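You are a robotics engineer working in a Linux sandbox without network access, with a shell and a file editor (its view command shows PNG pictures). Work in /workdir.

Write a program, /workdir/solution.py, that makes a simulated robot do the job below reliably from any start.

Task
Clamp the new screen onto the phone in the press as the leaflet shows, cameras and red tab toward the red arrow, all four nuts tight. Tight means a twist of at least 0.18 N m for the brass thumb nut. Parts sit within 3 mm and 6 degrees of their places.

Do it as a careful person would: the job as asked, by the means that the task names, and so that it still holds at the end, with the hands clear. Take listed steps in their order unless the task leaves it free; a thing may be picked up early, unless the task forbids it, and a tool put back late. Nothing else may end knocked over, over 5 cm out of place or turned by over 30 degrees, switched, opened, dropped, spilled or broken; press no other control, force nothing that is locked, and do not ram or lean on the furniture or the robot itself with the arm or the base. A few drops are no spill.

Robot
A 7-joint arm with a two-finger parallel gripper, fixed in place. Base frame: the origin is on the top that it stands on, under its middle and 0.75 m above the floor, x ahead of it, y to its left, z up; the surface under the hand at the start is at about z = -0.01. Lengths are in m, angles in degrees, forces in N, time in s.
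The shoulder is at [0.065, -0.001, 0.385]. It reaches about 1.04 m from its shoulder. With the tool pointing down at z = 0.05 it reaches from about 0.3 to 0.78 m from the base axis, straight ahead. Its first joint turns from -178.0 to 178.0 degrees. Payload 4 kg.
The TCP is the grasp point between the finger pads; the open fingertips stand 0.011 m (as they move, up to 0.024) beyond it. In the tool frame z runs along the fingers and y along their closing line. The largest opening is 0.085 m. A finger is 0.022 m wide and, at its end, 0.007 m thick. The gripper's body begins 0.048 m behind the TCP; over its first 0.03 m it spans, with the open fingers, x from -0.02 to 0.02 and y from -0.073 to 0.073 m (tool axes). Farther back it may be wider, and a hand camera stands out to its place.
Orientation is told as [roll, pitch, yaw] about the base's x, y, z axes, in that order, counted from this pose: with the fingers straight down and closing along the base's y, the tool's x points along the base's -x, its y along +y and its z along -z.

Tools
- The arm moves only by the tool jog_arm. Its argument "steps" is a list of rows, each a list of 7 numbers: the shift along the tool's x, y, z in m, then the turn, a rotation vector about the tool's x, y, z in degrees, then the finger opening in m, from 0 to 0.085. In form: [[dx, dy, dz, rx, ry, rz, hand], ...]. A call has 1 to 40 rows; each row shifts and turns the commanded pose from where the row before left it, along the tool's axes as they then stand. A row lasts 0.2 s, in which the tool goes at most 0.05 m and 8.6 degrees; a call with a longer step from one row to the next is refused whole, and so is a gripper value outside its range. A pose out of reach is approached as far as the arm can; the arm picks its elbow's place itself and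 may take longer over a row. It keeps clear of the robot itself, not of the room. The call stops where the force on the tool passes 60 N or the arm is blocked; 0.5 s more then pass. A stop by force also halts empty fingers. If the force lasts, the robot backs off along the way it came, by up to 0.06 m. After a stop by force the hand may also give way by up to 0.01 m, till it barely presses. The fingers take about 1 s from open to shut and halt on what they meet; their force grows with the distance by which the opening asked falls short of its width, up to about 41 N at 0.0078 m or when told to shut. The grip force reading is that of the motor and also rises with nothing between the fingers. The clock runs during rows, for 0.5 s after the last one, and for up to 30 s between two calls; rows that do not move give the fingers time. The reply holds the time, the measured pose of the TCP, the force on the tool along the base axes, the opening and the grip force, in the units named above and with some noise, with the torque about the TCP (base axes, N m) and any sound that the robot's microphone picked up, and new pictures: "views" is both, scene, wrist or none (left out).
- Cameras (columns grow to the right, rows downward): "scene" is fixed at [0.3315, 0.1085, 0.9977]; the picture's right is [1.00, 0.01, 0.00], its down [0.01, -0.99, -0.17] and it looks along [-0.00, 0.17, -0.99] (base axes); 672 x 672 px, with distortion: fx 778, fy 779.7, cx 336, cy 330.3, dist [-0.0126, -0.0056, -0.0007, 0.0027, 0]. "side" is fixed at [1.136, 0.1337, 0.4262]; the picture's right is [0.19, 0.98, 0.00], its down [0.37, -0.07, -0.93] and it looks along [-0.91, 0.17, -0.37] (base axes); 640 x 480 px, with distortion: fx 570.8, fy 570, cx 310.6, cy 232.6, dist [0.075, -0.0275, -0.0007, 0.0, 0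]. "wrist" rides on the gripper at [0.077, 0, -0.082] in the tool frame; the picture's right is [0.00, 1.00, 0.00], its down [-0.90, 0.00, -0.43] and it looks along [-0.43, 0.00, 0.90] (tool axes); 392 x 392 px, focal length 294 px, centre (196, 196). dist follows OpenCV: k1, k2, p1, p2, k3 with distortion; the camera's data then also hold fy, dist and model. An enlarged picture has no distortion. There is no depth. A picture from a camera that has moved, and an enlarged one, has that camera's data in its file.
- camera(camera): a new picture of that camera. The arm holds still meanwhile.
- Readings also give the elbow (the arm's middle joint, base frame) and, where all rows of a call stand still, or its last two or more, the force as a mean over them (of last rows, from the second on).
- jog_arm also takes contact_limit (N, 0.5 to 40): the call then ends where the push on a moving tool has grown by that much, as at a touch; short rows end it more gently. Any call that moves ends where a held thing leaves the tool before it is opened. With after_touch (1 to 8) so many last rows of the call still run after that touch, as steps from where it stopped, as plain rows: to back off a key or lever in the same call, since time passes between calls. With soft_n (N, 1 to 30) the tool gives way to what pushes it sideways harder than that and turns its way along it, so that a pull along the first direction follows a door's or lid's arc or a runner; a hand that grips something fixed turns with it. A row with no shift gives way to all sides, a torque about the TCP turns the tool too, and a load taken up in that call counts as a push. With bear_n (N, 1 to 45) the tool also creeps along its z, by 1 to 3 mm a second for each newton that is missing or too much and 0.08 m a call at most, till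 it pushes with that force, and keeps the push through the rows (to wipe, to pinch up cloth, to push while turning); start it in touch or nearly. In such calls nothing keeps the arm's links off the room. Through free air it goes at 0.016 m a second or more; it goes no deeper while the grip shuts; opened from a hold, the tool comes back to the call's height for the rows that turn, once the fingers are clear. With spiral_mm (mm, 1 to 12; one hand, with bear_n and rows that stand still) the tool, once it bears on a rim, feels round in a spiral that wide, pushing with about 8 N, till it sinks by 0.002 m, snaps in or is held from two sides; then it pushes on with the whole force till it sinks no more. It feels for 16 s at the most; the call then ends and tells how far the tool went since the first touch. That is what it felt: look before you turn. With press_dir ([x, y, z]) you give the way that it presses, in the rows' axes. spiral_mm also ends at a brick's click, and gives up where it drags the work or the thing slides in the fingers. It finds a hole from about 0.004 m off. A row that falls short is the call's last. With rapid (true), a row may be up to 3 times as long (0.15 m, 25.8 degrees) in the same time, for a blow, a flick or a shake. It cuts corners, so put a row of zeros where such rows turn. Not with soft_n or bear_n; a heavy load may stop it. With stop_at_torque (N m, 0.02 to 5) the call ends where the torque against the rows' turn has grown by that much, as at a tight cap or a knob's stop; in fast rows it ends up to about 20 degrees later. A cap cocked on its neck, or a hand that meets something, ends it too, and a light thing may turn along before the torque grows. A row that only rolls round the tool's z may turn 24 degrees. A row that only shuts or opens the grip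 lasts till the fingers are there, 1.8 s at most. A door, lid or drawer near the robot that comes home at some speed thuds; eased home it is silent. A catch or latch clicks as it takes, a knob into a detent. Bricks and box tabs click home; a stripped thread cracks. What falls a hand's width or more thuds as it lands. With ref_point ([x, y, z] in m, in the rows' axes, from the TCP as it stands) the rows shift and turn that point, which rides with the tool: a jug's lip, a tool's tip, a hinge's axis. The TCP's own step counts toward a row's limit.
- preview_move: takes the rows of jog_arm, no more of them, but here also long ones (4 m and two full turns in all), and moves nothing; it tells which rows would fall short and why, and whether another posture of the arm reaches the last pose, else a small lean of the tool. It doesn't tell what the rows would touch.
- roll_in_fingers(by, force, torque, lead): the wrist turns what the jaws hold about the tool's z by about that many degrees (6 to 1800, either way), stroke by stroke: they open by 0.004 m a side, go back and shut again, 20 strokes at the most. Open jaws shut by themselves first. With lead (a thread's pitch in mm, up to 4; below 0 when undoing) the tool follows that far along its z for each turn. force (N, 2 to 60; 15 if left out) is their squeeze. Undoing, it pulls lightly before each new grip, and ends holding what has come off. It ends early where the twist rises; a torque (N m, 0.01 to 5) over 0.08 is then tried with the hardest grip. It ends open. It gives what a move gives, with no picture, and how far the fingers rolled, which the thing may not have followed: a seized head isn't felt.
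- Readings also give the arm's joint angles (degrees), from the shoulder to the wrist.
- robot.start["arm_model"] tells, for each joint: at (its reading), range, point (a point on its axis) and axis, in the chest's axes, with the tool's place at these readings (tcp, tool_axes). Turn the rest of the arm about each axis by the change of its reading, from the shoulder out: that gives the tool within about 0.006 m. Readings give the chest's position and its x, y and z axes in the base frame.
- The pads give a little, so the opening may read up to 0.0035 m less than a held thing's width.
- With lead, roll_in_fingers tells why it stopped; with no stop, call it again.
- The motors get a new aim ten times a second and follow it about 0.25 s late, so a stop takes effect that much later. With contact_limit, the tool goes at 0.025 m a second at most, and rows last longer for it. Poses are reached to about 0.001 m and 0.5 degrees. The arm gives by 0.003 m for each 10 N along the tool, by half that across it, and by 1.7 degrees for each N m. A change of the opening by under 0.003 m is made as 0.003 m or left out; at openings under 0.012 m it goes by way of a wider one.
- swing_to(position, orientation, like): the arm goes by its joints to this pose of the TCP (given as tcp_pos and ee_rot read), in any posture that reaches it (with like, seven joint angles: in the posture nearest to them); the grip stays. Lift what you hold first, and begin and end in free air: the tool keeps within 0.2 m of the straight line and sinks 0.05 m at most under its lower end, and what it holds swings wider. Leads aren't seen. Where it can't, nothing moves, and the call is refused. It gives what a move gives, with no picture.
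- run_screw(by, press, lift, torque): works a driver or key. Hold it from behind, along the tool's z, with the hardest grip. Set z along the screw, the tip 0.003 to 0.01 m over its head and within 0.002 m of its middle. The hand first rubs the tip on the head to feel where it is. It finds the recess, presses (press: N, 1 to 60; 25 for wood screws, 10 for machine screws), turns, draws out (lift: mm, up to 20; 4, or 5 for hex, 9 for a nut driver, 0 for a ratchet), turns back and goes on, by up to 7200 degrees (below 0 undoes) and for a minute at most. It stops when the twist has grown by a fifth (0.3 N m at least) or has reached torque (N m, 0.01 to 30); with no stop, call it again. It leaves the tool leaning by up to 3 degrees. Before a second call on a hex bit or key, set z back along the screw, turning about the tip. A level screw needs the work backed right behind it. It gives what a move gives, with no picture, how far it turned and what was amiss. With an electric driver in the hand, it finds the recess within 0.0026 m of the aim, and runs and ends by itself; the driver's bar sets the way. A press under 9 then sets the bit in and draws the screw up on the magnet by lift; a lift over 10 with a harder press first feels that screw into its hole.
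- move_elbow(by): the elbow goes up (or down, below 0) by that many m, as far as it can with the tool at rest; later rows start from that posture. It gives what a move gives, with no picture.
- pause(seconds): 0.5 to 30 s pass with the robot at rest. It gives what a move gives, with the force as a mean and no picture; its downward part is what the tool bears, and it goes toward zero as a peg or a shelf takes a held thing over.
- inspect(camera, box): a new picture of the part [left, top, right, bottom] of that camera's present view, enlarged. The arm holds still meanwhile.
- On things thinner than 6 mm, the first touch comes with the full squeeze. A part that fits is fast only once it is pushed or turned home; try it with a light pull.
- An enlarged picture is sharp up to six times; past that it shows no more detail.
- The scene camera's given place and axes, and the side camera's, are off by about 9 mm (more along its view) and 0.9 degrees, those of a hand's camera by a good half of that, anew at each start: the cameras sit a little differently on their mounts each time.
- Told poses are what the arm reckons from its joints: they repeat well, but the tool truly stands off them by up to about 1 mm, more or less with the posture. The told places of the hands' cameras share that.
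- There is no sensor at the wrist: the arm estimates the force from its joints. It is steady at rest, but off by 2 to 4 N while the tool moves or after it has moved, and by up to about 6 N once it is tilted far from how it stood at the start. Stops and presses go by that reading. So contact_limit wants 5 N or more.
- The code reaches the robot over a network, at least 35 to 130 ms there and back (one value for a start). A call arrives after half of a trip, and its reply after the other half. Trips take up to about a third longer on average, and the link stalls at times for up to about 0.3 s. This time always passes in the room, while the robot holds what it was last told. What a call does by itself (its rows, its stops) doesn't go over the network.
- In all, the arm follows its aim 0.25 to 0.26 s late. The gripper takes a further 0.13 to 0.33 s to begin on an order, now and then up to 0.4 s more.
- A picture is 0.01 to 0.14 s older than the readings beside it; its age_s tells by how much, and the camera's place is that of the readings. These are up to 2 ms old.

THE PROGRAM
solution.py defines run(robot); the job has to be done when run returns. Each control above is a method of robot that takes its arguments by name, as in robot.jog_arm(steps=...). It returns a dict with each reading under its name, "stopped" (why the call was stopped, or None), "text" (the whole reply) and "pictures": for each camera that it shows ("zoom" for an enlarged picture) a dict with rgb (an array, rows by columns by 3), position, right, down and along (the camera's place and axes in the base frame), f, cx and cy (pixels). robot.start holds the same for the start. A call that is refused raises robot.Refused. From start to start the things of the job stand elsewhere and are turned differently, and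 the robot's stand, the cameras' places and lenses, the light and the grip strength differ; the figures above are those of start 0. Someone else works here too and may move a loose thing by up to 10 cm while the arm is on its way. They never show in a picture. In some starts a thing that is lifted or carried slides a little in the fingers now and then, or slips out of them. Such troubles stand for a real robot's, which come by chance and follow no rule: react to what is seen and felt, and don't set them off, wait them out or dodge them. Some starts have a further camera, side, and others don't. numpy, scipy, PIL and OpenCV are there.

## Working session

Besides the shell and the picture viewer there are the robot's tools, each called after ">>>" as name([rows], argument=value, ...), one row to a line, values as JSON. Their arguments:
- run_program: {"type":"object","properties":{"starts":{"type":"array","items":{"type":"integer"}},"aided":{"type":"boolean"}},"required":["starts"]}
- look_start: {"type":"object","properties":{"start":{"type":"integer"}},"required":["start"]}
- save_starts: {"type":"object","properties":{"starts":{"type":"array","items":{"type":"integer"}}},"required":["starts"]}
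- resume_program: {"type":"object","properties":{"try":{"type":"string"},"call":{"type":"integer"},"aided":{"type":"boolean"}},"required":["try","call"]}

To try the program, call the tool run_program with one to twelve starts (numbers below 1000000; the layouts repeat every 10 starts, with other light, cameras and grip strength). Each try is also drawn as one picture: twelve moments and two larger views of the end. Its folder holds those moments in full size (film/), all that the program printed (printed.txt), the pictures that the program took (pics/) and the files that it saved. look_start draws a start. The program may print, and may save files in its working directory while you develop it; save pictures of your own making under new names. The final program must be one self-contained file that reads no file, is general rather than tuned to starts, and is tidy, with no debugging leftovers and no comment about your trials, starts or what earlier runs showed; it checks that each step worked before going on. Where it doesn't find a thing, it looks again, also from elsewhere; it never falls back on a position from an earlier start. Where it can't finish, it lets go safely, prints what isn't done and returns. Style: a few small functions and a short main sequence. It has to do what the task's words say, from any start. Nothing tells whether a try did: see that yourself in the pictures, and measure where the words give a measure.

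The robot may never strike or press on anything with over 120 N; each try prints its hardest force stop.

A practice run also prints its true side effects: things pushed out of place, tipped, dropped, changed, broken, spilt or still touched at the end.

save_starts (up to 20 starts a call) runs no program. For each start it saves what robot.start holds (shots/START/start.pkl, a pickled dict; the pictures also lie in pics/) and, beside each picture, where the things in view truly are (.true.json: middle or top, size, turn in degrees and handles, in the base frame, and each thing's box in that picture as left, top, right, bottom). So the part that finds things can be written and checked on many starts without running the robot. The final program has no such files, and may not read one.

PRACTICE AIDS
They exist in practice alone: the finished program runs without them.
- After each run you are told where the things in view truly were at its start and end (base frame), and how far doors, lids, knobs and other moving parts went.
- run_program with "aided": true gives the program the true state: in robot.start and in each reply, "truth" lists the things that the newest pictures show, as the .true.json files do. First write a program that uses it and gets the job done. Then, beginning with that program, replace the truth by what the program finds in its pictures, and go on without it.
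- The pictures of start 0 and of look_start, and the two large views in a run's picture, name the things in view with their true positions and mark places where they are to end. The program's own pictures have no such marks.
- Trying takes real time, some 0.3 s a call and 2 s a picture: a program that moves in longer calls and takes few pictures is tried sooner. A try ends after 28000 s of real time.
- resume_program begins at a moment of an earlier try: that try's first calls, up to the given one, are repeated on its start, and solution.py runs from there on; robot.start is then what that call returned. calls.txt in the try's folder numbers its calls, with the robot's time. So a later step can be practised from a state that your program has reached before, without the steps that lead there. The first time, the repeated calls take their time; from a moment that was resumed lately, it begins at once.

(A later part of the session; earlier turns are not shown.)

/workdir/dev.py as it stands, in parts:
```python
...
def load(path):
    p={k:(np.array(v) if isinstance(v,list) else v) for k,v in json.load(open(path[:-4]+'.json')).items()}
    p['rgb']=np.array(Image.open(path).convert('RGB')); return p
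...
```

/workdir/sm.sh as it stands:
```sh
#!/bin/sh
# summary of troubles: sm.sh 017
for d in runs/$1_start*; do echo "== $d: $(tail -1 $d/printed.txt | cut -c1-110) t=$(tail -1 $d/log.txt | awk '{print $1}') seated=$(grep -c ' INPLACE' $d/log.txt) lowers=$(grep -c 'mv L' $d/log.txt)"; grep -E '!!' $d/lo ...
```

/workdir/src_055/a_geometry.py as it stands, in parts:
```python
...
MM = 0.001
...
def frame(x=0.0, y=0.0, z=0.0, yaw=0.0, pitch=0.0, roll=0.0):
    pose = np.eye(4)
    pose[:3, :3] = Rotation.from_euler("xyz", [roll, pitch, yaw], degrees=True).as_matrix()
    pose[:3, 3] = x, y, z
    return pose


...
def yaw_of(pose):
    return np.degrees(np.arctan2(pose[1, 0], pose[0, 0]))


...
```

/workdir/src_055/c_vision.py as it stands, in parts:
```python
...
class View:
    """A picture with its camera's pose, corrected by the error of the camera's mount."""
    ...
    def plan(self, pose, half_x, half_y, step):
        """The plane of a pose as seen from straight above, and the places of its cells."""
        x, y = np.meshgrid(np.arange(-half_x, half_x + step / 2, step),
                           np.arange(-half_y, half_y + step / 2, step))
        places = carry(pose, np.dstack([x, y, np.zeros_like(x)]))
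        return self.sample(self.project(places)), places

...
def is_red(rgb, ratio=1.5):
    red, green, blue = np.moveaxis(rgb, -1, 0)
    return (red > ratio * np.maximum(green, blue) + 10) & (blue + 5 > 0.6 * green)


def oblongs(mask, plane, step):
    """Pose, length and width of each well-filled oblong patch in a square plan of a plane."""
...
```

>>> run_program(starts=[70,71,72,73,74,75,76,77,78,79,80,81])

```text
start 70: the program ran to its end; ended at 1410 s after 434 calls; force stops 0; side effects: none; picture: runs/056_start70/film.png
truly, at the start (base frame, m): black rubber cushion middle [0.134, 0.414, 0.003], turned -1.0 degrees; screenless phone middle [0.132, 0.322, 0.004], turned -1.0 degrees; new screen middle [0.13, 0.234, 0.002], turned -1.0 degrees; orange silicone pad middle [0.58, 0.198, 0.003], turned 9.0 degrees; pressure plate middle [0.566, 0.285, 0.005], turned 9.0 degrees; red clamp bar middle [0.554, 0.364, 0.005], turned 9.0 degrees; red clamp bar middle [0.545, 0.417, 0.005], turned 9.0 degrees; brass thumb nut middle [0.263, 0.461, -0.002], turned 42.0 degrees; brass thumb nut middle [0.419, 0.463, -0.002], turned -123.0 degrees; brass thumb nut middle [0.359, 0.181, -0.002], turned -174.0 degrees; brass thumb nut middle [0.318, 0.24, -0.002], turned -26.0 degrees; grey press parts mat middle [0.563, 0.301, -0.005], turned 9.0 degrees; sleeved phone middle [0.748, 0.228, -0.001], turned 90.0 degrees; grey phone mat middle [0.132, 0.324, -0.005], turned -1.0 degrees
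truly, at the end (base frame, m): black rubber cushion middle [0.345, 0.35, 0.008], turned 0.0 degrees; screenless phone middle [0.345, 0.35, 0.014], turned 0.0 degrees; new screen middle [0.345, 0.35, 0.018], turned 0.0 degrees; orange silicone pad middle [0.345, 0.35, 0.023], turned 0.0 degrees; pressure plate middle [0.345, 0.35, 0.031], turned 0.0 degrees; red clamp bar middle [0.383, 0.351, 0.041], turned 90.0 degrees; red clamp bar middle [0.307, 0.35, 0.041], turned 91.0 degrees; brass thumb nut middle [0.383, 0.302, 0.054], turned -143.0 degrees; brass thumb nut middle [0.383, 0.398, 0.054], turned -131.0 degrees; brass thumb nut middle [0.307, 0.302, 0.054], turned -4.0 degrees; brass thumb nut middle [0.307, 0.398, 0.054], turned -44.0 degrees; screen press leaflet middle [0.328, 0.619, 0.123], turned 2.0 degrees; grey press parts mat middle [0.563, 0.301, -0.005], turned 9.0 degrees; grey phone mat middle [0.132, 0.324, -0.005], turned -1.0 degrees; return label middle [0.75, 0.434, 0.043], turned 0.0 degrees; wall charger middle [0.747, 0.342, 0.001], turned 0.0 degrees
The screen is clamped and all four nuts are tight.

start 71: the program ran to its end; ended at 1375 s after 413 calls; force stops 0; side effects: none; picture: runs/056_start71/film.png
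truly, at the start (base frame, m): black rubber cushion middle [0.317, -0.09, 0.013], turned -39.0 degrees; screenless phone middle [0.259, -0.161, 0.014], turned -39.0 degrees; new screen middle [0.203, -0.229, 0.012], turned -39.0 degrees; orange silicone pad middle [0.48, -0.536, 0.013], turned -40.0 degrees; pressure plate middle [0.537, -0.469, 0.015], turned -40.0 degrees; red clamp bar middle [0.588, -0.408, 0.015], turned -40.0 degrees; red clamp bar middle [0.623, -0.366, 0.015], turned -40.0 degrees; brass thumb nut middle [0.33, -0.383, 0.008], turned 164.0 degrees; brass thumb nut middle [0.262, -0.35, 0.008], turned 159.0 degrees; brass thumb nut middle [0.462, -0.157, 0.008], turned 95.0 degrees; brass thumb nut middle [0.544, -0.242, 0.008], turned 113.0 degrees; screen press leaflet middle [0.607, -0.099, 0.133], turned -41.0 degrees; grey press parts mat middle [0.547, -0.457, 0.005], turned -40.0 degrees; grey phone mat middle [0.26, -0.16, 0.005], turned -39.0 degrees
truly, at the end (base frame, m): black rubber cushion middle [0.42, -0.279, 0.018], turned -45.0 degrees; screenless phone middle [0.421, -0.279, 0.024], turned -45.0 degrees; new screen middle [0.421, -0.279, 0.029], turned -45.0 degrees; orange silicone pad middle [0.421, -0.279, 0.033], turned -45.0 degrees; pressure plate middle [0.421, -0.279, 0.041], turned -45.0 degrees; red clamp bar middle [0.448, -0.306, 0.051], turned 45.0 degrees; red clamp bar middle [0.394, -0.252, 0.051], turned 45.0 degrees; brass thumb nut middle [0.36, -0.286, 0.064], turned -12.0 degrees; brass thumb nut middle [0.414, -0.34, 0.064], turned 2.0 degrees; brass thumb nut middle [0.428, -0.219, 0.064], turned -36.0 degrees; brass thumb nut middle [0.481, -0.272, 0.064], turned 9.0 degrees; screen press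 leaflet middle [0.607, -0.099, 0.133], turned -41.0 degrees; grey press parts mat middle [0.547, -0.457, 0.005], turned -40.0 degrees; grey phone mat middle [0.26, -0.16, 0.005], turned -39.0 degrees; return label middle [0.766, -0.506, 0.053], turned -45.0 degrees; wall charger middle [0.699, -0.569, 0.011], turned -45.0 degrees
truly, parts that move: teal mailer left inner wall turns from 90 (shut) to 0 (open) degrees: 0 at the start, 0 to 0 on the way, 0 at the end
The screen is clamped and all four nuts are tight.

start 72: the program ran to its end; ended at 1451 s after 406 calls; force stops 0; side effects: none; picture: runs/056_start72/film.png
truly, at the start (base frame, m): black rubber cushion middle [0.158, 0.39, 0.003], turned 1.0 degrees; screenless phone middle [0.16, 0.298, 0.004], turned 1.0 degrees; new screen middle [0.161, 0.21, 0.002], turned 1.0 degrees; orange silicone pad middle [0.582, 0.208, 0.003], turned 9.0 degrees; pressure plate middle [0.568, 0.295, 0.005], turned 9.0 degrees; red clamp bar middle [0.556, 0.374, 0.005], turned 9.0 degrees; red clamp bar middle [0.548, 0.427, 0.005], turned 9.0 degrees; brass thumb nut middle [0.172, 0.506, -0.002], turned 42.0 degrees; brass thumb nut middle [0.304, 0.225, -0.002], turned -69.0 degrees; brass thumb nut middle [0.436, 0.253, -0.002], turned 76.0 degrees; brass thumb nut middle [0.356, 0.205, -0.002], turned -60.0 degrees; grey phone mat middle [0.159, 0.3, -0.005], turned 1.0 degrees; screen press leaflet middle [0.433, 0.589, 0.123], turned 0.0 degrees; screen box middle [-0.18, 0.425, 0.015], turned -4.0 degrees
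truly, at the end (base frame, m): black rubber cushion middle [0.345, 0.35, 0.008], turned 0.0 degrees; screenless phone middle [0.345, 0.35, 0.014], turned 0.0 degrees; new screen middle [0.345, 0.35, 0.018], turned 0.0 degrees; orange silicone pad middle [0.345, 0.35, 0.023], turned 0.0 degrees; pressure plate middle [0.345, 0.35, 0.031], turned 0.0 degrees; red clamp bar middle [0.383, 0.351, 0.041], turned 91.0 degrees; red clamp bar middle [0.308, 0.349, 0.041], turned 90.0 degrees; brass thumb nut middle [0.383, 0.302, 0.054], turned -157.0 degrees; brass thumb nut middle [0.307, 0.398, 0.054], turned -122.0 degrees; brass thumb nut middle [0.383, 0.398, 0.054], turned -30.0 degrees; brass thumb nut middle [0.307, 0.302, 0.054], turned 103.0 degrees; screen press leaflet middle [0.433, 0.589, 0.123], turned 0.0 degrees; grey phone mat middle [0.159, 0.3, -0.005], turned 1.0 degrees; grey press parts mat middle [0.566, 0.311, -0.005], turned 9.0 degrees; return label middle [0.75, 0.434, 0.043], turned 0.0 degrees; wall charger middle [0.747, 0.342, 0.001], turned 0.0 degrees
truly, parts that move: teal mailer left inner wall turns from 90 (shut) to 0 (open) degrees: 0 at the start, 0 to 0 on the way, 0 at the end
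The screen is clamped and all four nuts are tight.

start 73: the program ran to its end; ended at 1844 s after 467 calls; force stops 0; side effects: none; picture: runs/056_start73/film.png
truly, at the start (base frame, m): black rubber cushion middle [0.301, -0.111, 0.013], turned -40.0 degrees; screenless phone middle [0.242, -0.181, 0.014], turned -40.0 degrees; new screen middle [0.185, -0.248, 0.012], turned -40.0 degrees; orange silicone pad middle [0.473, -0.494, 0.013], turned -48.0 degrees; pressure plate middle [0.538, -0.434, 0.015], turned -48.0 degrees; red clamp bar middle [0.597, -0.38, 0.015], turned -48.0 degrees; red clamp bar middle [0.637, -0.344, 0.015], turned -48.0 degrees; brass thumb nut middle [0.286, -0.311, 0.008], turned 119.0 degrees; brass thumb nut middle [0.534, -0.219, 0.008], turned -75.0 degrees; brass thumb nut middle [0.354, -0.374, 0.008], turned 108.0 degrees; brass thumb nut middle [0.267, -0.382, 0.008], turned -99.0 degrees; grey phone mat middle [0.243, -0.179, 0.005], turned -40.0 degrees; grey press parts mat middle [0.549, -0.424, 0.005], turned -48.0 degrees
truly, at the end (base frame, m): black rubber cushion middle [0.42, -0.279, 0.018], turned -45.0 degrees; screenless phone middle [0.421, -0.28, 0.024], turned -45.0 degrees; new screen middle [0.42, -0.28, 0.028], turned -45.0 degrees; orange silicone pad middle [0.421, -0.279, 0.033], turned -45.0 degrees; pressure plate middle [0.421, -0.279, 0.041], turned -45.0 degrees; red clamp bar middle [0.448, -0.306, 0.051], turned 46.0 degrees; red clamp bar middle [0.394, -0.252, 0.051], turned 45.0 degrees; brass thumb nut middle [0.428, -0.219, 0.064], turned -31.0 degrees; brass thumb nut middle [0.414, -0.34, 0.064], turned 90.0 degrees; brass thumb nut middle [0.481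, -0.272, 0.064], turned 37.0 degrees; brass thumb nut middle [0.36, -0.286, 0.064], turned 55.0 degrees; grey press parts mat middle [0.549, -0.424, 0.005], turned -48.0 degrees; screen press leaflet middle [0.578, -0.066, 0.133], turned -43.0 degrees; grey phone mat middle [0.243, -0.179, 0.005], turned -40.0 degrees; return label middle [0.766, -0.506, 0.053], turned -45.0 degrees; wall charger middle [0.699, -0.569, 0.011], turned -45.0 degrees
The screen is clamped and all four nuts are tight.

start 74: the program ran to its end; ended at 1386 s after 403 calls; force stops 0; side effects: none; picture: runs/056_start74/film.png
truly, at the start (base frame, m): black rubber cushion middle [0.158, 0.389, 0.003], turned 2.0 degrees; screenless phone middle [0.161, 0.297, 0.004], turned 2.0 degrees; new screen middle [0.165, 0.209, 0.002], turned 2.0 degrees; orange silicone pad middle [0.536, 0.217, 0.003], turned -17.0 degrees; pressure plate middle [0.562, 0.301, 0.005], turned -17.0 degrees; red clamp bar middle [0.585, 0.378, 0.005], turned -17.0 degrees; red clamp bar middle [0.6, 0.429, 0.005], turned -17.0 degrees; brass thumb nut middle [0.391, 0.193, -0.002], turned 78.0 degrees; brass thumb nut middle [0.382, 0.474, -0.002], turned -124.0 degrees; brass thumb nut middle [0.222, 0.475, -0.002], turned -60.0 degrees; brass thumb nut middle [0.285, 0.174, -0.002], turned -36.0 degrees
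truly, at the end (base frame, m): black rubber cushion middle [0.345, 0.35, 0.008], turned 0.0 degrees; screenless phone middle [0.345, 0.35, 0.014], turned 0.0 degrees; new screen middle [0.345, 0.35, 0.018], turned 0.0 degrees; orange silicone pad middle [0.345, 0.35, 0.023], turned 0.0 degrees; pressure plate middle [0.345, 0.35, 0.031], turned 0.0 degrees; red clamp bar middle [0.383, 0.351, 0.041], turned 90.0 degrees; red clamp bar middle [0.307, 0.351, 0.041], turned 90.0 degrees; brass thumb nut middle [0.383, 0.302, 0.054], turned -102.0 degrees; brass thumb nut middle [0.383, 0.398, 0.054], turned 139.0 degrees; brass thumb nut middle [0.307, 0.398, 0.054], turned -105.0 degrees; brass thumb nut middle [0.307, 0.302, 0.054], turned 130.0 degrees; screen press leaflet middle [0.386, 0.62, 0.123], turned -2.0 degrees; grey phone mat middle [0.161, 0.299, -0.005], turned 2.0 degrees; grey press parts mat middle [0.566, 0.316, -0.005], turned -17.0 degrees; return label middle [0.75, 0.434, 0.043], turned 0.0 degrees; wall charger middle [0.747, 0.342, 0.001], turned 0.0 degrees
The screen is clamped and all four nuts are tight.

start 75: the program ran to its end; ended at 8 s after 4 calls; force stops 1, the hardest at 70 N; side effects: none; picture: runs/056_start75/film.png
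truly, at the start (base frame, m): black rubber cushion middle [0.307, -0.118, 0.013], turned -43.0 degrees; screenless phone middle [0.244, -0.185, 0.014], turned -43.0 degrees; new screen middle [0.183, -0.249, 0.012], turned -43.0 degrees; orange silicone pad middle [0.479, -0.504, 0.013], turned -38.0 degrees; pressure plate middle [0.532, -0.434, 0.015], turned -38.0 degrees; red clamp bar middle [0.581, -0.371, 0.015], turned -38.0 degrees; red clamp bar middle [0.614, -0.328, 0.015], turned -38.0 degrees; brass thumb nut middle [0.414, -0.107, 0.008], turned -4.0 degrees; brass thumb nut middle [0.313, -0.364, 0.008], turned -16.0 degrees; brass thumb nut middle [0.364, -0.423, 0.008], turned -12.0 degrees; brass thumb nut middle [0.234, -0.363, 0.008], turned 137.0 degrees; screen press leaflet middle [0.623, -0.11, 0.133], turned -45.0 degrees
truly, at the end (base frame, m): black rubber cushion middle [0.307, -0.118, 0.013], turned -43.0 degrees; screenless phone middle [0.244, -0.185, 0.014], turned -43.0 degrees; new screen middle [0.183, -0.249, 0.012], turned -43.0 degrees; orange silicone pad middle [0.479, -0.504, 0.013], turned -38.0 degrees; pressure plate middle [0.532, -0.434, 0.015], turned -38.0 degrees; red clamp bar middle [0.581, -0.371, 0.015], turned -38.0 degrees; red clamp bar middle [0.614, -0.328, 0.015], turned -38.0 degrees; brass thumb nut middle [0.414, -0.107, 0.008], turned -4.0 degrees; brass thumb nut middle [0.313, -0.364, 0.008], turned -16.0 degrees; brass thumb nut middle [0.364, -0.423, 0.008], turned -12.0 degrees; brass thumb nut middle [0.234, -0.363, 0.008], turned 137.0 degrees; screen press leaflet middle [0.623, -0.11, 0.133], turned -45.0 degrees
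Stopped because stopped in row 2: the force on the tool passed its limit at 70 N (the readings are from after the stop); the commanded pose is now the measured one. Not done: cushion, phone, screen, pad, plate, bars, nuts, tightening.

start 76: the program ran to its end; ended at 1398 s after 391 calls; force stops 0; side effects: none; picture: runs/056_start76/film.png
truly, at the start (base frame, m): black rubber cushion middle [0.12, 0.431, 0.003], turned 9.0 degrees; screenless phone middle [0.134, 0.34, 0.004], turned 9.0 degrees; new screen middle [0.147, 0.253, 0.002], turned 9.0 degrees; orange silicone pad middle [0.566, 0.229, 0.003], turned 8.0 degrees; pressure plate middle [0.554, 0.317, 0.005], turned 8.0 degrees; red clamp bar middle [0.543, 0.396, 0.005], turned 8.0 degrees; red clamp bar middle [0.535, 0.449, 0.005], turned 8.0 degrees; brass thumb nut middle [0.301, 0.151, -0.002], turned 125.0 degrees; brass thumb nut middle [0.411, 0.457, -0.002], turned -74.0 degrees; brass thumb nut middle [0.326, 0.222, -0.002], turned -63.0 degrees; brass thumb nut middle [0.419, 0.199, -0.002], turned 46.0 degrees; grey press parts mat middle [0.552, 0.332, -0.005], turned 8.0 degrees; sleeved phone middle [0.748, 0.228, -0.001], turned 90.0 degrees; wall charger middle [0.747, 0.342, 0.001], turned 0.0 degrees; return label middle [0.75, 0.434, 0.043], turned 0.0 degrees
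truly, at the end (base frame, m): black rubber cushion middle [0.345, 0.35, 0.008], turned 0.0 degrees; screenless phone middle [0.345, 0.35, 0.014], turned 0.0 degrees; new screen middle [0.345, 0.35, 0.018], turned 0.0 degrees; orange silicone pad middle [0.345, 0.35, 0.023], turned 0.0 degrees; pressure plate middle [0.345, 0.35, 0.031], turned 0.0 degrees; red clamp bar middle [0.383, 0.35, 0.041], turned 90.0 degrees; red clamp bar middle [0.306, 0.351, 0.041], turned 90.0 degrees; brass thumb nut middle [0.383, 0.302, 0.054], turned -35.0 degrees; brass thumb nut middle [0.383, 0.398, 0.054], turned -96.0 degrees; brass thumb nut middle [0.307, 0.398, 0.054], turned -122.0 degrees; brass thumb nut middle [0.307, 0.302, 0.054], turned -145.0 degrees; screen press leaflet middle [0.332, 0.615, 0.123], turned -2.0 degrees; grey press parts mat middle [0.552, 0.332, -0.005], turned 8.0 degrees; grey phone mat middle [0.133, 0.342, -0.005], turned 9.0 degrees; return label middle [0.75, 0.434, 0.043], turned 0.0 degrees; wall charger middle [0.747, 0.342, 0.001], turned 0.0 degrees
truly, parts that move: teal mailer left inner wall turns from 90 (shut) to 0 (open) degrees: 0 at the start, 0 to 0 on the way, 0 at the end
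The screen is clamped and all four nuts are tight.

start 77: the program ran to its end; ended at 1423 s after 457 calls; force stops 0; side effects: none; picture: runs/056_start77/film.png
truly, at the start (base frame, m): black rubber cushion middle [0.151, 0.435, 0.003], turned -19.0 degrees; screenless phone middle [0.122, 0.348, 0.004], turned -19.0 degrees; new screen middle [0.094, 0.264, 0.002], turned -19.0 degrees; orange silicone pad middle [0.533, 0.204, 0.003], turned -5.0 degrees; pressure plate middle [0.541, 0.292, 0.005], turned -5.0 degrees; red clamp bar middle [0.548, 0.372, 0.005], turned -5.0 degrees; red clamp bar middle [0.553, 0.425, 0.005], turned -5.0 degrees; brass thumb nut middle [0.406, 0.22, -0.002], turned -87.0 degrees; brass thumb nut middle [0.288, 0.234, -0.002], turned 153.0 degrees; brass thumb nut middle [0.412, 0.151, -0.002], turned -64.0 degrees; brass thumb nut middle [0.349, 0.148, -0.002], turned 5.0 degrees; grey press parts mat middle [0.542, 0.308, -0.005], turned -5.0 degrees
truly, at the end (base frame, m): black rubber cushion middle [0.345, 0.35, 0.008], turned 0.0 degrees; screenless phone middle [0.345, 0.35, 0.014], turned 0.0 degrees; new screen middle [0.345, 0.35, 0.018], turned 0.0 degrees; orange silicone pad middle [0.345, 0.35, 0.023], turned 0.0 degrees; pressure plate middle [0.345, 0.35, 0.031], turned 0.0 degrees; red clamp bar middle [0.382, 0.351, 0.041], turned 90.0 degrees; red clamp bar middle [0.306, 0.35, 0.041], turned 90.0 degrees; brass thumb nut middle [0.307, 0.302, 0.054], turned 104.0 degrees; brass thumb nut middle [0.307, 0.398, 0.054], turned 104.0 degrees; brass thumb nut middle [0.383, 0.398, 0.054], turned -174.0 degrees; brass thumb nut middle [0.383, 0.302, 0.054], turned -169.0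 degrees; screen press leaflet middle [0.347, 0.619, 0.123], turned -1.0 degrees; grey press parts mat middle [0.542, 0.308, -0.005], turned -5.0 degrees; grey phone mat middle [0.123, 0.35, -0.005], turned -19.0 degrees; return label middle [0.75, 0.434, 0.043], turned 0.0 degrees; wall charger middle [0.747, 0.342, 0.001], turned 0.0 degrees
truly, parts that move: teal mailer left inner wall turns from 90 (shut) to 0 (open) degrees: 0 at the start, 0 to 0 on the way, 0 at the end
The screen is clamped and all four nuts are tight.

start 78: the program ran to its end; ended at 1394 s after 407 calls; force stops 0; side effects: none; picture: runs/056_start78/film.png
truly, at the start (base frame, m): black rubber cushion middle [0.277, -0.107, 0.013], turned -48.0 degrees; screenless phone middle [0.209, -0.169, 0.014], turned -48.0 degrees; new screen middle [0.144, -0.228, 0.012], turned -48.0 degrees; orange silicone pad middle [0.464, -0.519, 0.013], turned -41.0 degrees; pressure plate middle [0.523, -0.453, 0.015], turned -41.0 degrees; red clamp bar middle [0.576, -0.393, 0.015], turned -41.0 degrees; red clamp bar middle [0.611, -0.353, 0.015], turned -41.0 degrees; brass thumb nut middle [0.281, -0.308, 0.008], turned -128.0 degrees; brass thumb nut middle [0.423, -0.121, 0.008], turned 112.0 degrees; brass thumb nut middle [0.484, -0.203, 0.008], turned 64.0 degrees; brass thumb nut middle [0.34, -0.383, 0.008], turned -3.0 degrees; screen press leaflet middle [0.578, -0.062, 0.133], turned -46.0 degrees; grey press parts mat middle [0.533, -0.441, 0.005], turned -41.0 degrees; grey phone mat middle [0.211, -0.167, 0.005], turned -48.0 degrees
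truly, at the end (base frame, m): black rubber cushion middle [0.421, -0.279, 0.018], turned -45.0 degrees; screenless phone middle [0.421, -0.279, 0.023], turned -45.0 degrees; new screen middle [0.421, -0.279, 0.028], turned -45.0 degrees; orange silicone pad middle [0.42, -0.279, 0.033], turned -45.0 degrees; pressure plate middle [0.421, -0.279, 0.041], turned -45.0 degrees; red clamp bar middle [0.447, -0.307, 0.051], turned -135.0 degrees; red clamp bar middle [0.394, -0.253, 0.051], turned 45.0 degrees; brass thumb nut middle [0.36, -0.286, 0.064], turned 43.0 degrees; brass thumb nut middle [0.414, -0.34, 0.064], turned -98.0 degrees; brass thumb nut middle [0.481, -0.272, 0.064], turned -50.0 degrees; brass thumb nut middle [0.428, -0.219, 0.064], turned -152.0 degrees; grey press parts mat middle [0.533, -0.441, 0.005], turned -41.0 degrees; screen press leaflet middle [0.578, -0.062, 0.133], turned -46.0 degrees; grey phone mat middle [0.211, -0.167, 0.005], turned -48.0 degrees; return label middle [0.766, -0.506, 0.053], turned -45.0 degrees; wall charger middle [0.699, -0.569, 0.011], turned -45.0 degrees
truly, parts that move: teal mailer left inner wall turns from 90 (shut) to 0 (open) degrees: 0 at the start, 0 to 0 on the way, 0 at the end
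The screen is clamped and all four nuts are tight.

start 79: the program ran to its end; ended at 1362 s after 405 calls; force stops 0; side effects: none; picture: runs/056_start79/film.png
truly, at the start (base frame, m): black rubber cushion middle [0.319, -0.068, 0.013], turned -32.0 degrees; screenless phone middle [0.27, -0.146, 0.014], turned -32.0 degrees; new screen middle [0.224, -0.221, 0.012], turned -32.0 degrees; orange silicone pad middle [0.439, -0.5, 0.013], turned -60.0 degrees; pressure plate middle [0.515, -0.457, 0.015], turned -60.0 degrees; red clamp bar middle [0.584, -0.417, 0.015], turned -60.0 degrees; red clamp bar middle [0.631, -0.39, 0.015], turned -60.0 degrees; brass thumb nut middle [0.473, -0.184, 0.008], turned 97.0 degrees; brass thumb nut middle [0.305, -0.314, 0.008], turned 154.0 degrees; brass thumb nut middle [0.354, -0.34, 0.008], turned 27.0 degrees; brass thumb nut middle [0.33, -0.411, 0.008], turned -62.0 degrees; screen press leaflet middle [0.642, -0.131, 0.133], turned -47.0 degrees; grey phone mat middle [0.271, -0.144, 0.005], turned -32.0 degrees
truly, at the end (base frame, m): black rubber cushion middle [0.421, -0.279, 0.018], turned -45.0 degrees; screenless phone middle [0.421, -0.279, 0.024], turned -45.0 degrees; new screen middle [0.42, -0.28, 0.029], turned -45.0 degrees; orange silicone pad middle [0.421, -0.279, 0.033], turned -45.0 degrees; pressure plate middle [0.421, -0.28, 0.041], turned -45.0 degrees; red clamp bar middle [0.448, -0.306, 0.051], turned 46.0 degrees; red clamp bar middle [0.393, -0.253, 0.051], turned 45.0 degrees; brass thumb nut middle [0.414, -0.34, 0.064], turned -164.0 degrees; brass thumb nut middle [0.428, -0.219, 0.064], turned 139.0 degrees; brass thumb nut middle [0.481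, -0.272, 0.064], turned -126.0 degrees; brass thumb nut middle [0.36, -0.286, 0.064], turned 108.0 degrees; screen press leaflet middle [0.642, -0.131, 0.133], turned -47.0 degrees; grey press parts mat middle [0.529, -0.449, 0.005], turned -60.0 degrees; grey phone mat middle [0.271, -0.144, 0.005], turned -32.0 degrees; return label middle [0.766, -0.506, 0.053], turned -45.0 degrees; wall charger middle [0.699, -0.569, 0.011], turned -45.0 degrees
The screen is clamped and all four nuts are tight.

start 80: the program ran to its end; ended at 1436 s after 443 calls; force stops 0; side effects: none; picture: runs/056_start80/film.png
truly, at the start (base frame, m): black rubber cushion middle [0.134, 0.414, 0.003], turned -1.0 degrees; screenless phone middle [0.132, 0.322, 0.004], turned -1.0 degrees; new screen middle [0.13, 0.234, 0.002], turned -1.0 degrees; orange silicone pad middle [0.58, 0.198, 0.003], turned 9.0 degrees; pressure plate middle [0.566, 0.285, 0.005], turned 9.0 degrees; red clamp bar middle [0.553, 0.364, 0.005], turned 9.0 degrees; red clamp bar middle [0.545, 0.418, 0.005], turned 9.0 degrees; brass thumb nut middle [0.263, 0.461, -0.002], turned 42.0 degrees; brass thumb nut middle [0.419, 0.463, -0.002], turned -123.0 degrees; brass thumb nut middle [0.359, 0.181, -0.002], turned -174.0 degrees; brass thumb nut middle [0.318, 0.24, -0.002], turned -26.0 degrees; screen press leaflet middle [0.327, 0.619, 0.123], turned 2.0 degrees; grey phone mat middle [0.132, 0.324, -0.005], turned -1.0 degrees
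truly, at the end (base frame, m): black rubber cushion middle [0.345, 0.35, 0.008], turned 0.0 degrees; screenless phone middle [0.345, 0.351, 0.014], turned 0.0 degrees; new screen middle [0.345, 0.35, 0.018], turned 0.0 degrees; orange silicone pad middle [0.345, 0.35, 0.023], turned 0.0 degrees; pressure plate middle [0.345, 0.35, 0.031], turned 0.0 degrees; red clamp bar middle [0.383, 0.351, 0.041], turned 90.0 degrees; red clamp bar middle [0.307, 0.351, 0.041], turned 91.0 degrees; brass thumb nut middle [0.383, 0.302, 0.054], turned -146.0 degrees; brass thumb nut middle [0.383, 0.398, 0.054], turned -133.0 degrees; brass thumb nut middle [0.307, 0.302, 0.054], turned -6.0 degrees; brass thumb nut middle [0.307, 0.398, 0.054], turned -138.0 degrees; screen press leaflet middle [0.327, 0.619, 0.123], turned 2.0 degrees; grey press parts mat middle [0.563, 0.301, -0.005], turned 9.0 degrees; grey phone mat middle [0.132, 0.324, -0.005], turned -1.0 degrees; return label middle [0.75, 0.434, 0.043], turned 0.0 degrees; wall charger middle [0.747, 0.342, 0.001], turned 0.0 degrees
truly, parts that move: teal mailer left inner wall turns from 90 (shut) to 0 (open) degrees: 0 at the start, 0 to 0 on the way, 0 at the end
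The screen is clamped and all four nuts are tight.

start 81: the program ran to its end; ended at 1369 s after 454 calls; force stops 0; side effects: none; picture: runs/056_start81/film.png
truly, at the start (base frame, m): black rubber cushion middle [0.317, -0.09, 0.013], turned -39.0 degrees; screenless phone middle [0.259, -0.161, 0.014], turned -39.0 degrees; new screen middle [0.203, -0.229, 0.012], turned -39.0 degrees; orange silicone pad middle [0.48, -0.536, 0.013], turned -40.0 degrees; pressure plate middle [0.537, -0.469, 0.015], turned -40.0 degrees; red clamp bar middle [0.588, -0.408, 0.015], turned -40.0 degrees; red clamp bar middle [0.623, -0.366, 0.015], turned -40.0 degrees; brass thumb nut middle [0.33, -0.383, 0.008], turned 164.0 degrees; brass thumb nut middle [0.262, -0.35, 0.008], turned 159.0 degrees; brass thumb nut middle [0.462, -0.157, 0.008], turned 95.0 degrees; brass thumb nut middle [0.544, -0.242, 0.008], turned 113.0 degrees; grey phone mat middle [0.26, -0.16, 0.005], turned -39.0 degrees; grey press parts mat middle [0.547, -0.457, 0.005], turned -40.0 degrees; screen press leaflet middle [0.607, -0.099, 0.133], turned -41.0 degrees
truly, at the end (base frame, m): black rubber cushion middle [0.42, -0.279, 0.018], turned -45.0 degrees; screenless phone middle [0.421, -0.28, 0.024], turned -45.0 degrees; new screen middle [0.421, -0.279, 0.029], turned -45.0 degrees; orange silicone pad middle [0.421, -0.279, 0.033], turned -45.0 degrees; pressure plate middle [0.421, -0.28, 0.041], turned -45.0 degrees; red clamp bar middle [0.448, -0.305, 0.051], turned 45.0 degrees; red clamp bar middle [0.394, -0.253, 0.051], turned 45.0 degrees; brass thumb nut middle [0.36, -0.286, 0.064], turned -49.0 degrees; brass thumb nut middle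 [0.414, -0.34, 0.064], turned 158.0 degrees; brass thumb nut middle [0.428, -0.219, 0.064], turned 95.0 degrees; brass thumb nut middle [0.481, -0.272, 0.064], turned 108.0 degrees; screen press leaflet middle [0.607, -0.099, 0.133], turned -41.0 degrees; grey press parts mat middle [0.547, -0.457, 0.005], turned -40.0 degrees; grey phone mat middle [0.26, -0.16, 0.005], turned -39.0 degrees; return label middle [0.766, -0.506, 0.053], turned -45.0 degrees; wall charger middle [0.699, -0.569, 0.011], turned -45.0 degrees
truly, parts that move: teal mailer left inner wall turns from 90 (shut) to 0 (open) degrees: 0 at the start, 0 to 0 on the way, 0 at the end
The screen is clamped and all four nuts are tight.
```

```bash
cd /workdir && cat runs/056_start75/log.txt | cut -c1-250; cat runs/056_start75/calls.txt; ls runs/056_start75/pics runs/056_start75/film; ./sm.sh 056 12
```

```text
   5.1    mv   (538.1,42.5,340.0 y5.08 t0.00) True [ 0.2 -0.2  0.9] [ 0. -0. -0.] [ -3  27 -13  84   6  69  -5] [ 2.  -0.4  0.5] 0.0852 
   6.1    mv   (532.7,83.7,340.0 y10.04 t0.00) False [-3.6 16.6  2.9] [3.2 1.1 5.1] [ -3  26 -14  86   3  66  -5] [ -6.4 -26.2  -2.5] 0.0852 
   7.2    mv   (532.7,83.7,340.0 y10.04 t0.00) False [-3.8 16.   2.8] [2.8 1.3 5.5] [ -3  26 -14  86   3  66  -6] [-12.9 -47.   -5.3] 0.0852 
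   8.2    mv   (532.7,83.7,340.0 y10.04 t0.00) False [-3.9 16.7  2.7] [5.5 2.1 7.4] [ -5  25 -14  87   0  65  -5] [ 1.1 -2.1  1. ] 0.0852 stopped in row 2: the force on the tool passed its limit at 70 N (the readings are from after the stop); the com
   8.2 END
1 5.1 s jog_arm
2 6.1 s jog_arm
3 7.2 s jog_arm
4 8.2 s jog_arm
runs/056_start75/film:
00_0s.png
01_0s.png
02_0s.png
03_5s.png
04_5s.png
05_5s.png
06_5s.png
07_5s.png
08_5s.png
09_8s.png
10_8s.png
11_8s.png

runs/056_start75/pics:
000_scene.json
000_scene.png
000_side.json
000_side.png
000_wrist.json
000_wrist.png
== runs/056_start70: The screen is clamped and all four nuts are tight. t=1409.5 seated=15 lowers=51
 128.0 !! ASIDE
 128.0 !! the new screen could not be taken by its middle
== runs/056_start71: The screen is clamped and all four nuts are tight. t=1373.9 seated=15 lowers=47
 181.3 !! stopped in row 1: the held thing left the tool; the commanded pose is now the measured one
 284.4 !! the thumb nut is not where it was seen
== runs/056_start72: The screen is clamped and all four nuts are tight. t=1450.3 seated=15 lowers=47
== runs/056_start73: The screen is clamped and all four nuts are tight. t=1843.4 seated=15 lowers=58
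== runs/056_start74: The screen is clamped and all four nuts are tight. t=1385.5 seated=15 lowers=48
 444.0 !! the thumb nut is not where it was seen
== runs/056_start75: Stopped because stopped in row 2: the force on the tool passed its limit at 70 N (the readings are from after  t=8.2 seated=0 lowers=0
== runs/056_start76: The screen is clamped and all four nuts are tight. t=1397.7 seated=15 lowers=48
== runs/056_start77: The screen is clamped and all four nuts are tight. t=1422.8 seated=15 lowers=53
 124.0 !! ASIDE
 124.0 !! the new screen could not be taken by its middle
== runs/056_start78: The screen is clamped and all four nuts are tight. t=1393.2 seated=15 lowers=48
== runs/056_start79: The screen is clamped and all four nuts are tight. t=1361.4 seated=15 lowers=50
== runs/056_start80: The screen is clamped and all four nuts are tight. t=1435.7 seated=15 lowers=51
 135.1 !! ASIDE
 135.1 !! the new screen could not be taken by its middle
== runs/056_start81: The screen is clamped and all four nuts are tight. t=1368.3 seated=15 lowers=52
 207.3 !! stopped in row 4: the held thing left the tool; the commanded pose is now the measured one
 238.6 !! ROOM
 250.4 !! ASIDE
 250.4 !! the clamp bar could not be taken by its middle
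```

View /workdir/runs/056_start75/film.png

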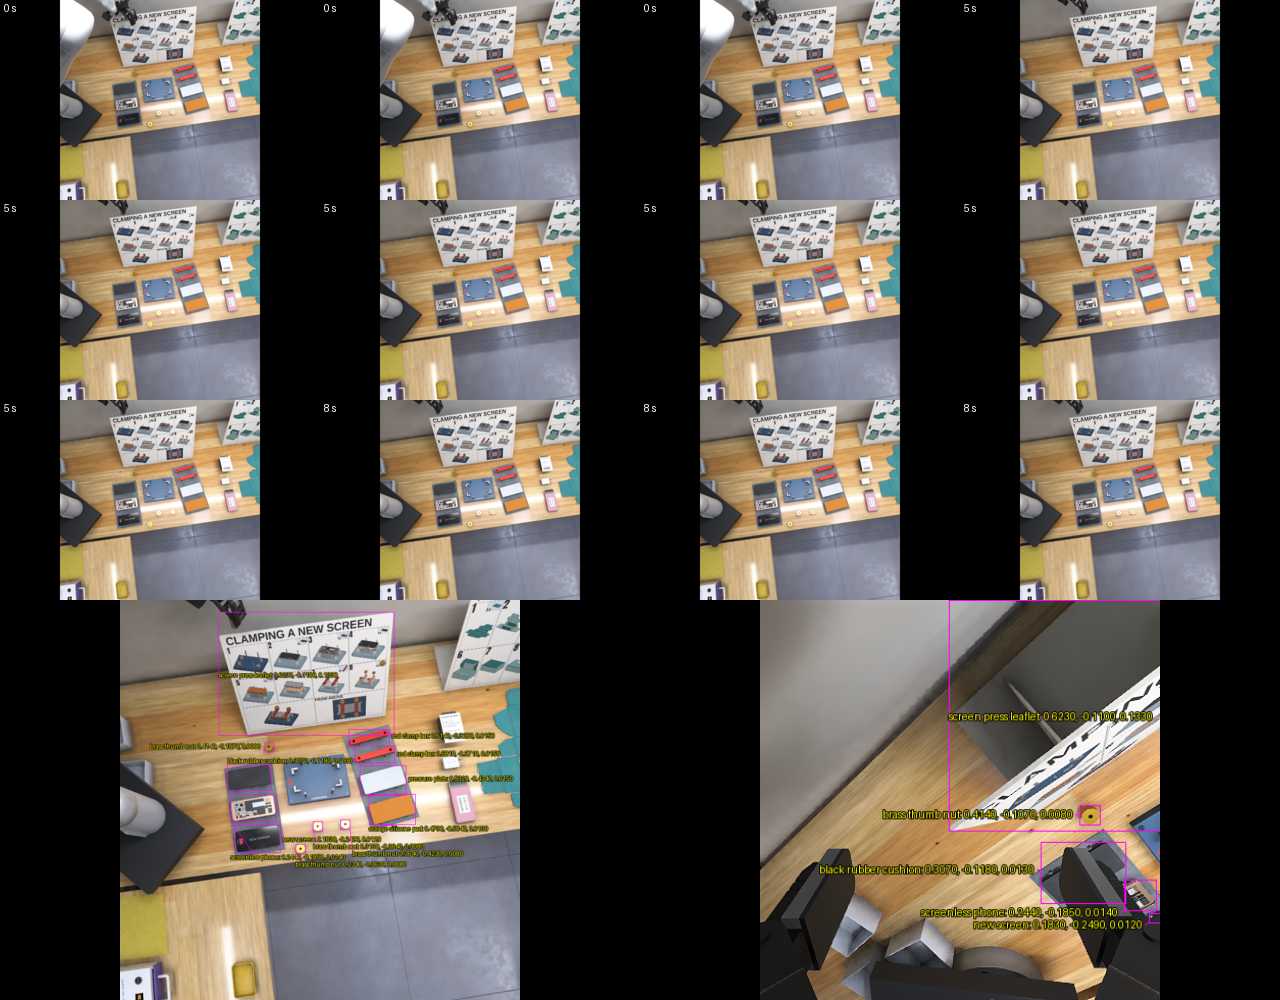

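```bash
cd /workdir && cat lib.py; ls shots | wc -l; ls shots | tr '\n' ' '; cat t_press.py; cat runs/056_start75/pics/000_scene.json; grep -c . runs/056_start73/log.txt; grep -E 'TURNED|roll' runs/056_start73/log.txt | cut -c1-150 | tail -60
```

```text
import glob
exec(''.join(open(f).read() for f in sorted(glob.glob('/workdir/src/[a-g]_*.py'))))
np.set_printoptions(suppress=True,precision=3,linewidth=170)
20
0 1 10 11 12 13 14 15 16 17 18 19 2 3 4 5 6 7 8 9 from dev import *
import time, glob
exec(''.join(open(f).read() for f in sorted(glob.glob('src/[abc]_*.py'))))
np.set_printoptions(suppress=True,precision=4,linewidth=150)
for i in range(20):
    s=start(i); out=[]
    for c in ('scene','wrist'):
        t=time.time(); p=spot_press(View(s['pictures'][c]),0.01)
        out.append(None if p is None else (p[:3,3].round(3),round(yaw_of(p),1)))
    print(i,s['pictures']['scene'].get('model'),out,round(time.time()-t,2))
for f in sorted(glob.glob('runs/003_start0/pics/*.png'))[3:]:
    v=View(load(f)); p=spot_press(v,0.01)
    if p is None: print(f,None); continue
    t=time.time();q,share=fit_outline(v,p,PRESS_EDGES,np.array([5,5,10,3,1,1]))
    print(f[-13:],p[:3,3],round(yaw_of(p),1),q[:3,3],round(yaw_of(q),2),round(tilt_of(q),2),round(share,2),round(time.time()-t,2))
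{"position": [0.2367, -0.4309, 1.0099], "right": [0.6077, -0.7941, 0.0], "down": [-0.7796, -0.5967, -0.1902], "along": [0.151, 0.1156, -0.9817], "f": 593.6, "cx": 336.0, "cy": 330.3, "fy": 594.9, "dist": [-0.0126, -0.0056, -0.0007, 0.0027, 0], "model": "radial", "age_s": 0.052}527
 513.8   roll (428.1,-218.3,88.6 y114.90 t0.64) 920.0 6 0.0377 None
 574.2   roll (427.9,-218.5,86.0 y115.00 t0.42) 720.0 5 0.0377 None
 599.8   roll (428.1,-218.5,85.5 y134.70 t0.36) 160.0 3 0.0377 None
 600.9 TURNED [-38.   48.   62.5]  1800 False
 693.9   roll (359.9,-285.7,88.7 y105.10 t0.57) 930.0 6 0.0385 None
 754.6   roll (360.1,-286.2,85.2 y94.70 t0.72) 730.0 5 0.0377 None
 801.0   roll (360.1,-286.6,85.1 y134.60 t0.58) 500.0 4 0.0377 None
 802.2 TURNED [-38.  -48.   62.5]  2160 False
 902.1   roll (413.9,-339.9,87.4 y114.90 t0.28) 920.0 6 0.0377 None
 963.2   roll (413.9,-340.0,87.2 y104.30 t0.30) 730.0 5 0.0377 None
1009.2   roll (414.1,-340.0,85.0 y134.60 t0.32) 510.0 4 0.0377 None
1010.3 TURNED [ 38.  -48.   62.5]  2160 False
1069.8   roll (481.8,-272.1,84.0 y-76.90 t0.00) 431.0 5 0.0364 the twist at the wrist rose to the torque asked for
1070.9 TURNED [38. 48. 57.] [ 0.   700 True
1125.1   roll (428.0,-218.3,84.3 y-136.00 t0.73) 503.0 5 0.0377 the twist at the wrist rose to the torque asked for
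1126.2 TURNED [-38.  48.  57.] [ 0 700 True
1184.3   roll (360.4,-286.0,86.1 y-134.30 t0.14) 235.0 7 0.0395 the twist at the wrist rose to the torque asked for
1185.5 TURNED [-38. -48.  57.] [ 0 700 True
1210.0   roll (414.3,-339.5,85.0 y-146.50 t0.00) 136.0 3 0.0364 the twist at the wrist rose to the torque asked for
1211.2 TURNED [ 38. -48.  57.] [ 0 700 True
1234.9   roll (481.5,-271.6,85.8 y-32.00 t0.10) 38.0 2 0.0395 the twist at the wrist rose to the torque asked for
1236.0 TURNED [38. 48. 57.] [ 0.   300 True
1252.9   roll (428.1,-218.6,84.9 y-48.60 t0.22) 1.0 2 0.0377 the twist at the wrist rose to the torque asked for
1254.0 TURNED [-38.  48.  57.] [ 0 300 True
1294.6   roll (359.5,-286.4,85.2 y-174.50 t0.36) 300.0 5 0.0369 None
1295.8 TURNED [-38. -48.  57.] [ 0 300 False
1318.9   roll (413.7,-339.8,84.3 y-75.10 t0.22) 11.0 2 0.0385 the twist at the wrist rose to the torque asked for
1320.0 TURNED [ 38. -48.  57.] [ 0 300 True
1340.6   roll (481.8,-272.2,85.2 y-32.00 t0.00) 39.0 2 0.0395 the twist at the wrist rose to the torque asked for
1341.8 TURNED [38. 48. 57.] [ 0.   300 True
1359.0   roll (427.9,-218.3,85.4 y-49.80 t0.20) 2.0 2 0.0377 the twist at the wrist rose to the torque asked for
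1360.1 TURNED [-38.  48.  57.] [ 0 300 True
1397.6   roll (360.4,-286.1,84.4 y-164.60 t0.36) 300.0 4 0.038 None
1398.8 TURNED [-38. -48.  57.] [ 0 300 False
1438.2   roll (414.0,-339.5,85.8 y-102.40 t0.20) 212.0 4 0.0395 the twist at the wrist rose to the torque asked for
1439.3 TURNED [ 38. -48.  57.] [ 0 300 True
1460.5   roll (480.5,-271.6,85.1 y-32.70 t0.36) 45.0 2 0.0387 the twist at the wrist rose to the torque asked for
1461.6 TURNED [38. 48. 57.] [ 0.   300 True
1479.2   roll (428.2,-218.7,84.8 y-52.60 t0.22) 2.0 2 0.0377 the twist at the wrist rose to the torque asked for
1480.4 TURNED [-38.  48.  57.] [ 0 300 True
1528.3   roll (359.5,-286.3,85.8 y-179.80 t0.70) 300.0 6 0.0387 None
1529.5 TURNED [-38. -48.  57.] [ 0 300 False
1551.9   roll (413.7,-340.0,85.1 y-63.80 t0.10) 11.0 2 0.0385 the twist at the wrist rose to the torque asked for
1553.0 TURNED [ 38. -48.  57.] [ 0 300 True
1573.3   roll (480.6,-271.5,85.6 y-32.20 t0.22) 39.0 2 0.0395 the twist at the wrist rose to the torque asked for
1574.5 TURNED [38. 48. 57.] [ 0.   300 True
1622.6   roll (428.2,-218.5,85.8 y170.70 t0.22) 300.0 6 0.0377 None
1623.8 TURNED [-38.  48.  57.] [ 0 300 False
1676.1   roll (359.1,-286.3,84.7 y172.10 t0.41) 300.0 6 0.0393 None
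1677.2 TURNED [-38. -48.  57.] [ 0 300 False
1701.8   roll (414.0,-339.8,84.8 y-112.50 t0.36) 60.0 3 0.0395 the twist at the wrist rose to the torque asked for
1702.9 TURNED [ 38. -48.  57.] [ 0 300 True
1728.2   roll (481.6,-272.2,84.6 y-122.30 t0.36) 113.0 3 0.0395 the twist at the wrist rose to the torque asked for
1729.4 TURNED [38. 48. 57.] [ 0.   300 True
1747.8   roll (427.8,-218.0,84.8 y-55.10 t0.22) 11.0 2 0.0385 the twist at the wrist rose to the torque asked for
1749.0 TURNED [-38.  48.  57.] [ 0 300 True
1794.8   roll (360.3,-286.6,84.8 y-59.40 t0.45) 249.0 5 0.0385 the twist at the wrist rose to the torque asked for
1795.9 TURNED [-38. -48.  57.] [ 0 300 True
1840.6   roll (413.9,-340.2,85.8 y-69.40 t0.10) 201.0 6 0.0395 the twist at the wrist rose to the torque asked for
1841.9 TURNED [ 38. -48.  57.] [ 0 300 True
```

View /workdir/runs/056_start75/pics/000_scene.png

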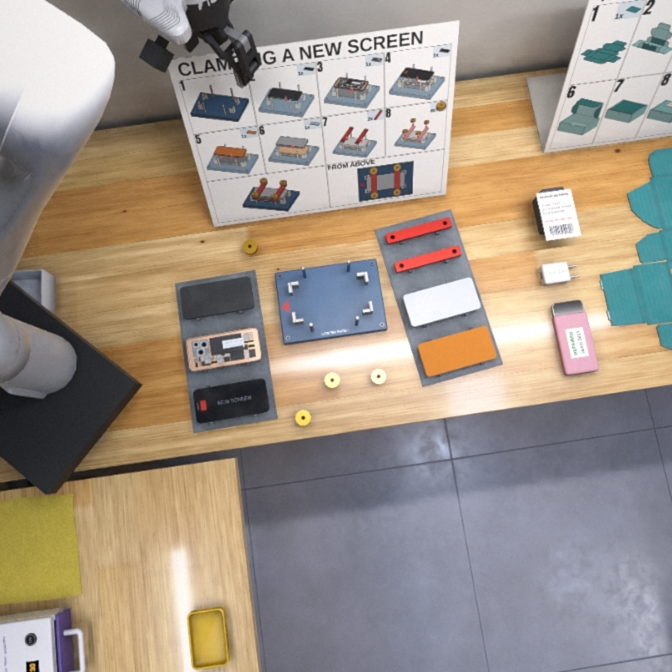

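```bash
cd /workdir && cat dev.py | head -30; cat > t50.py <<'E'
from dev import *
from lib import *
import sys
v=View(load('runs/056_start75/pics/000_scene.png'))
plane, camera = frame(*v.pose[:2, 3], 0.01), v.pose[:3, 3]
rgb = v.plan(plane, 0.75, 0.75, 2 * MM)[0]
blueness = (rgb[..., 2] - rgb[..., 0]) / (rgb[..., 2] + rgb[..., 0] + 10)
for threshold in (0.08, 0.15, 0.22):
    blue = cv2.morphologyEx(np.uint8(blueness > threshold), cv2.MORPH_OPEN, np.ones((2, 2)))
    for patch, length, width in oblongs(blue, plane, 2 * MM):
        if not 0.14 < length < 0.22: continue
        scale = length / 0.180
        error = abs(scale - 1) + 2 * abs(width / scale / 0.128 - 1)
        for end in (0,180):
            pose = frame(*camera + (patch[:3, 3] - camera) / scale, yaw_of(patch) + end)
            arrow = v.plan(pose @ frame(x=-0.077), 0.012, 0.014, MM)[0]
            a=arrow.reshape(-1,3); k=np.argsort(a[:,1]-a[:,0])[:40]
            print(threshold, pose[:3,3], round(yaw_of(pose)), round(error,2), is_red(arrow,1.9).mean(), is_red(arrow,1.5).mean(), a[k].mean(0))
E
python3 t50.py
```

```text
import pickle, json, numpy as np, cv2
from PIL import Image
def start(i): return pickle.load(open(f'/workdir/shots/{i}/start.pkl','rb'))
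def truth(i):
    out=[]
    for c in ('scene','wrist','side'):
        try:
            for t in json.load(open(f'/workdir/shots/{i}/pics/000_{c}.true.json'))['things']:
                if not any(o['name']==t['name'] and o['centre']==t['centre'] for o in out): out.append(t)
        except FileNotFoundError: pass
    return out
def load(path):
    p={k:(np.array(v) if isinstance(v,list) else v) for k,v in json.load(open(path[:-4]+'.json')).items()}
    p['rgb']=np.array(Image.open(path).convert('RGB')); return p
def ray(p,uv):
    K=np.array([[p['f'],0,p['cx']],[0,p.get('fy',p['f']),p['cy']],[0,0,1.]])
    n=cv2.undistortPoints(np.array([[uv]],float),K,np.array(p.get('dist',np.zeros(5)),float))[0,0]
    d=n[0]*p['right']+n[1]*p['down']+p['along']; return d/np.linalg.norm(d)
def tri(obs):
    A=np.zeros((3,3));b=np.zeros(3)
    for p,uv in obs:
        d=ray(p,uv);M=np.eye(3)-np.outer(d,d);A+=M;b+=M@p['position']
    return np.linalg.solve(A,b)
def hit(p,uv,z):
    d=ray(p,uv);return p['position']+d*(z-p['position'][2])/d[2]
def grid(ims,cols,path,scale=1):
    h=max(i.shape[0] for i in ims);w=max(i.shape[1] for i in ims)
    rows=(len(ims)+cols-1)//cols
    G=np.zeros((rows*h,cols*w,3),np.uint8)
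    for k,i in enumerate(ims):
0.08 [ 0.43  -0.269 -0.002] -44 0.01 0.038620689655172416 0.12689655172413794 [204.593  95.861  99.405]
0.08 [ 0.43  -0.269 -0.002] 136 0.01 0.0 0.0 [145.482 157.549 179.461]
0.15 [ 0.433 -0.267 -0.016] -44 0.03 0.04 0.13241379310344828 [204.638  95.825  99.384]
0.15 [ 0.433 -0.267 -0.016] 136 0.03 0.0 0.0 [129.105 144.808 171.655]
```

>>> save_starts(starts=[1000,1001,1002,1003,1004,1005,1006,1007,1008,1009,1010,1011,1012,1013,1014,1015,1016,1017,1018,1019])

```text
shots/1000: start.pkl, pics/000_scene.true.json, pics/000_wrist.true.json, pics/000_side.true.json
shots/1001: start.pkl, pics/000_scene.true.json, pics/000_wrist.true.json, pics/000_side.true.json
shots/1002: start.pkl, pics/000_scene.true.json, pics/000_wrist.true.json, pics/000_side.true.json
shots/1003: start.pkl, pics/000_scene.true.json, pics/000_wrist.true.json, pics/000_side.true.json
shots/1004: start.pkl, pics/000_scene.true.json, pics/000_wrist.true.json, pics/000_side.true.json
shots/1005: start.pkl, pics/000_scene.true.json, pics/000_wrist.true.json, pics/000_side.true.json
shots/1006: start.pkl, pics/000_scene.true.json, pics/000_wrist.true.json, pics/000_side.true.json
shots/1007: start.pkl, pics/000_scene.true.json, pics/000_wrist.true.json, pics/000_side.true.json
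shots/1008: start.pkl, pics/000_scene.true.json, pics/000_wrist.true.json, pics/000_side.true.json
shots/1009: start.pkl, pics/000_scene.true.json, pics/000_wrist.true.json, pics/000_side.true.json
shots/1010: start.pkl, pics/000_scene.true.json, pics/000_wrist.true.json, pics/000_side.true.json
shots/1011: start.pkl, pics/000_scene.true.json, pics/000_wrist.true.json, pics/000_side.true.json
shots/1012: start.pkl, pics/000_scene.true.json, pics/000_wrist.true.json, pics/000_side.true.json
shots/1013: start.pkl, pics/000_scene.true.json, pics/000_wrist.true.json, pics/000_side.true.json
shots/1014: start.pkl, pics/000_scene.true.json, pics/000_wrist.true.json, pics/000_side.true.json
shots/1015: start.pkl, pics/000_scene.true.json, pics/000_wrist.true.json, pics/000_side.true.json
shots/1016: start.pkl, pics/000_scene.true.json, pics/000_wrist.true.json, pics/000_side.true.json
shots/1017: start.pkl, pics/000_scene.true.json, pics/000_wrist.true.json, pics/000_side.true.json
shots/1018: start.pkl, pics/000_scene.true.json, pics/000_wrist.true.json, pics/000_side.true.json
shots/1019: start.pkl, pics/000_scene.true.json, pics/000_wrist.true.json, pics/000_side.true.json
```

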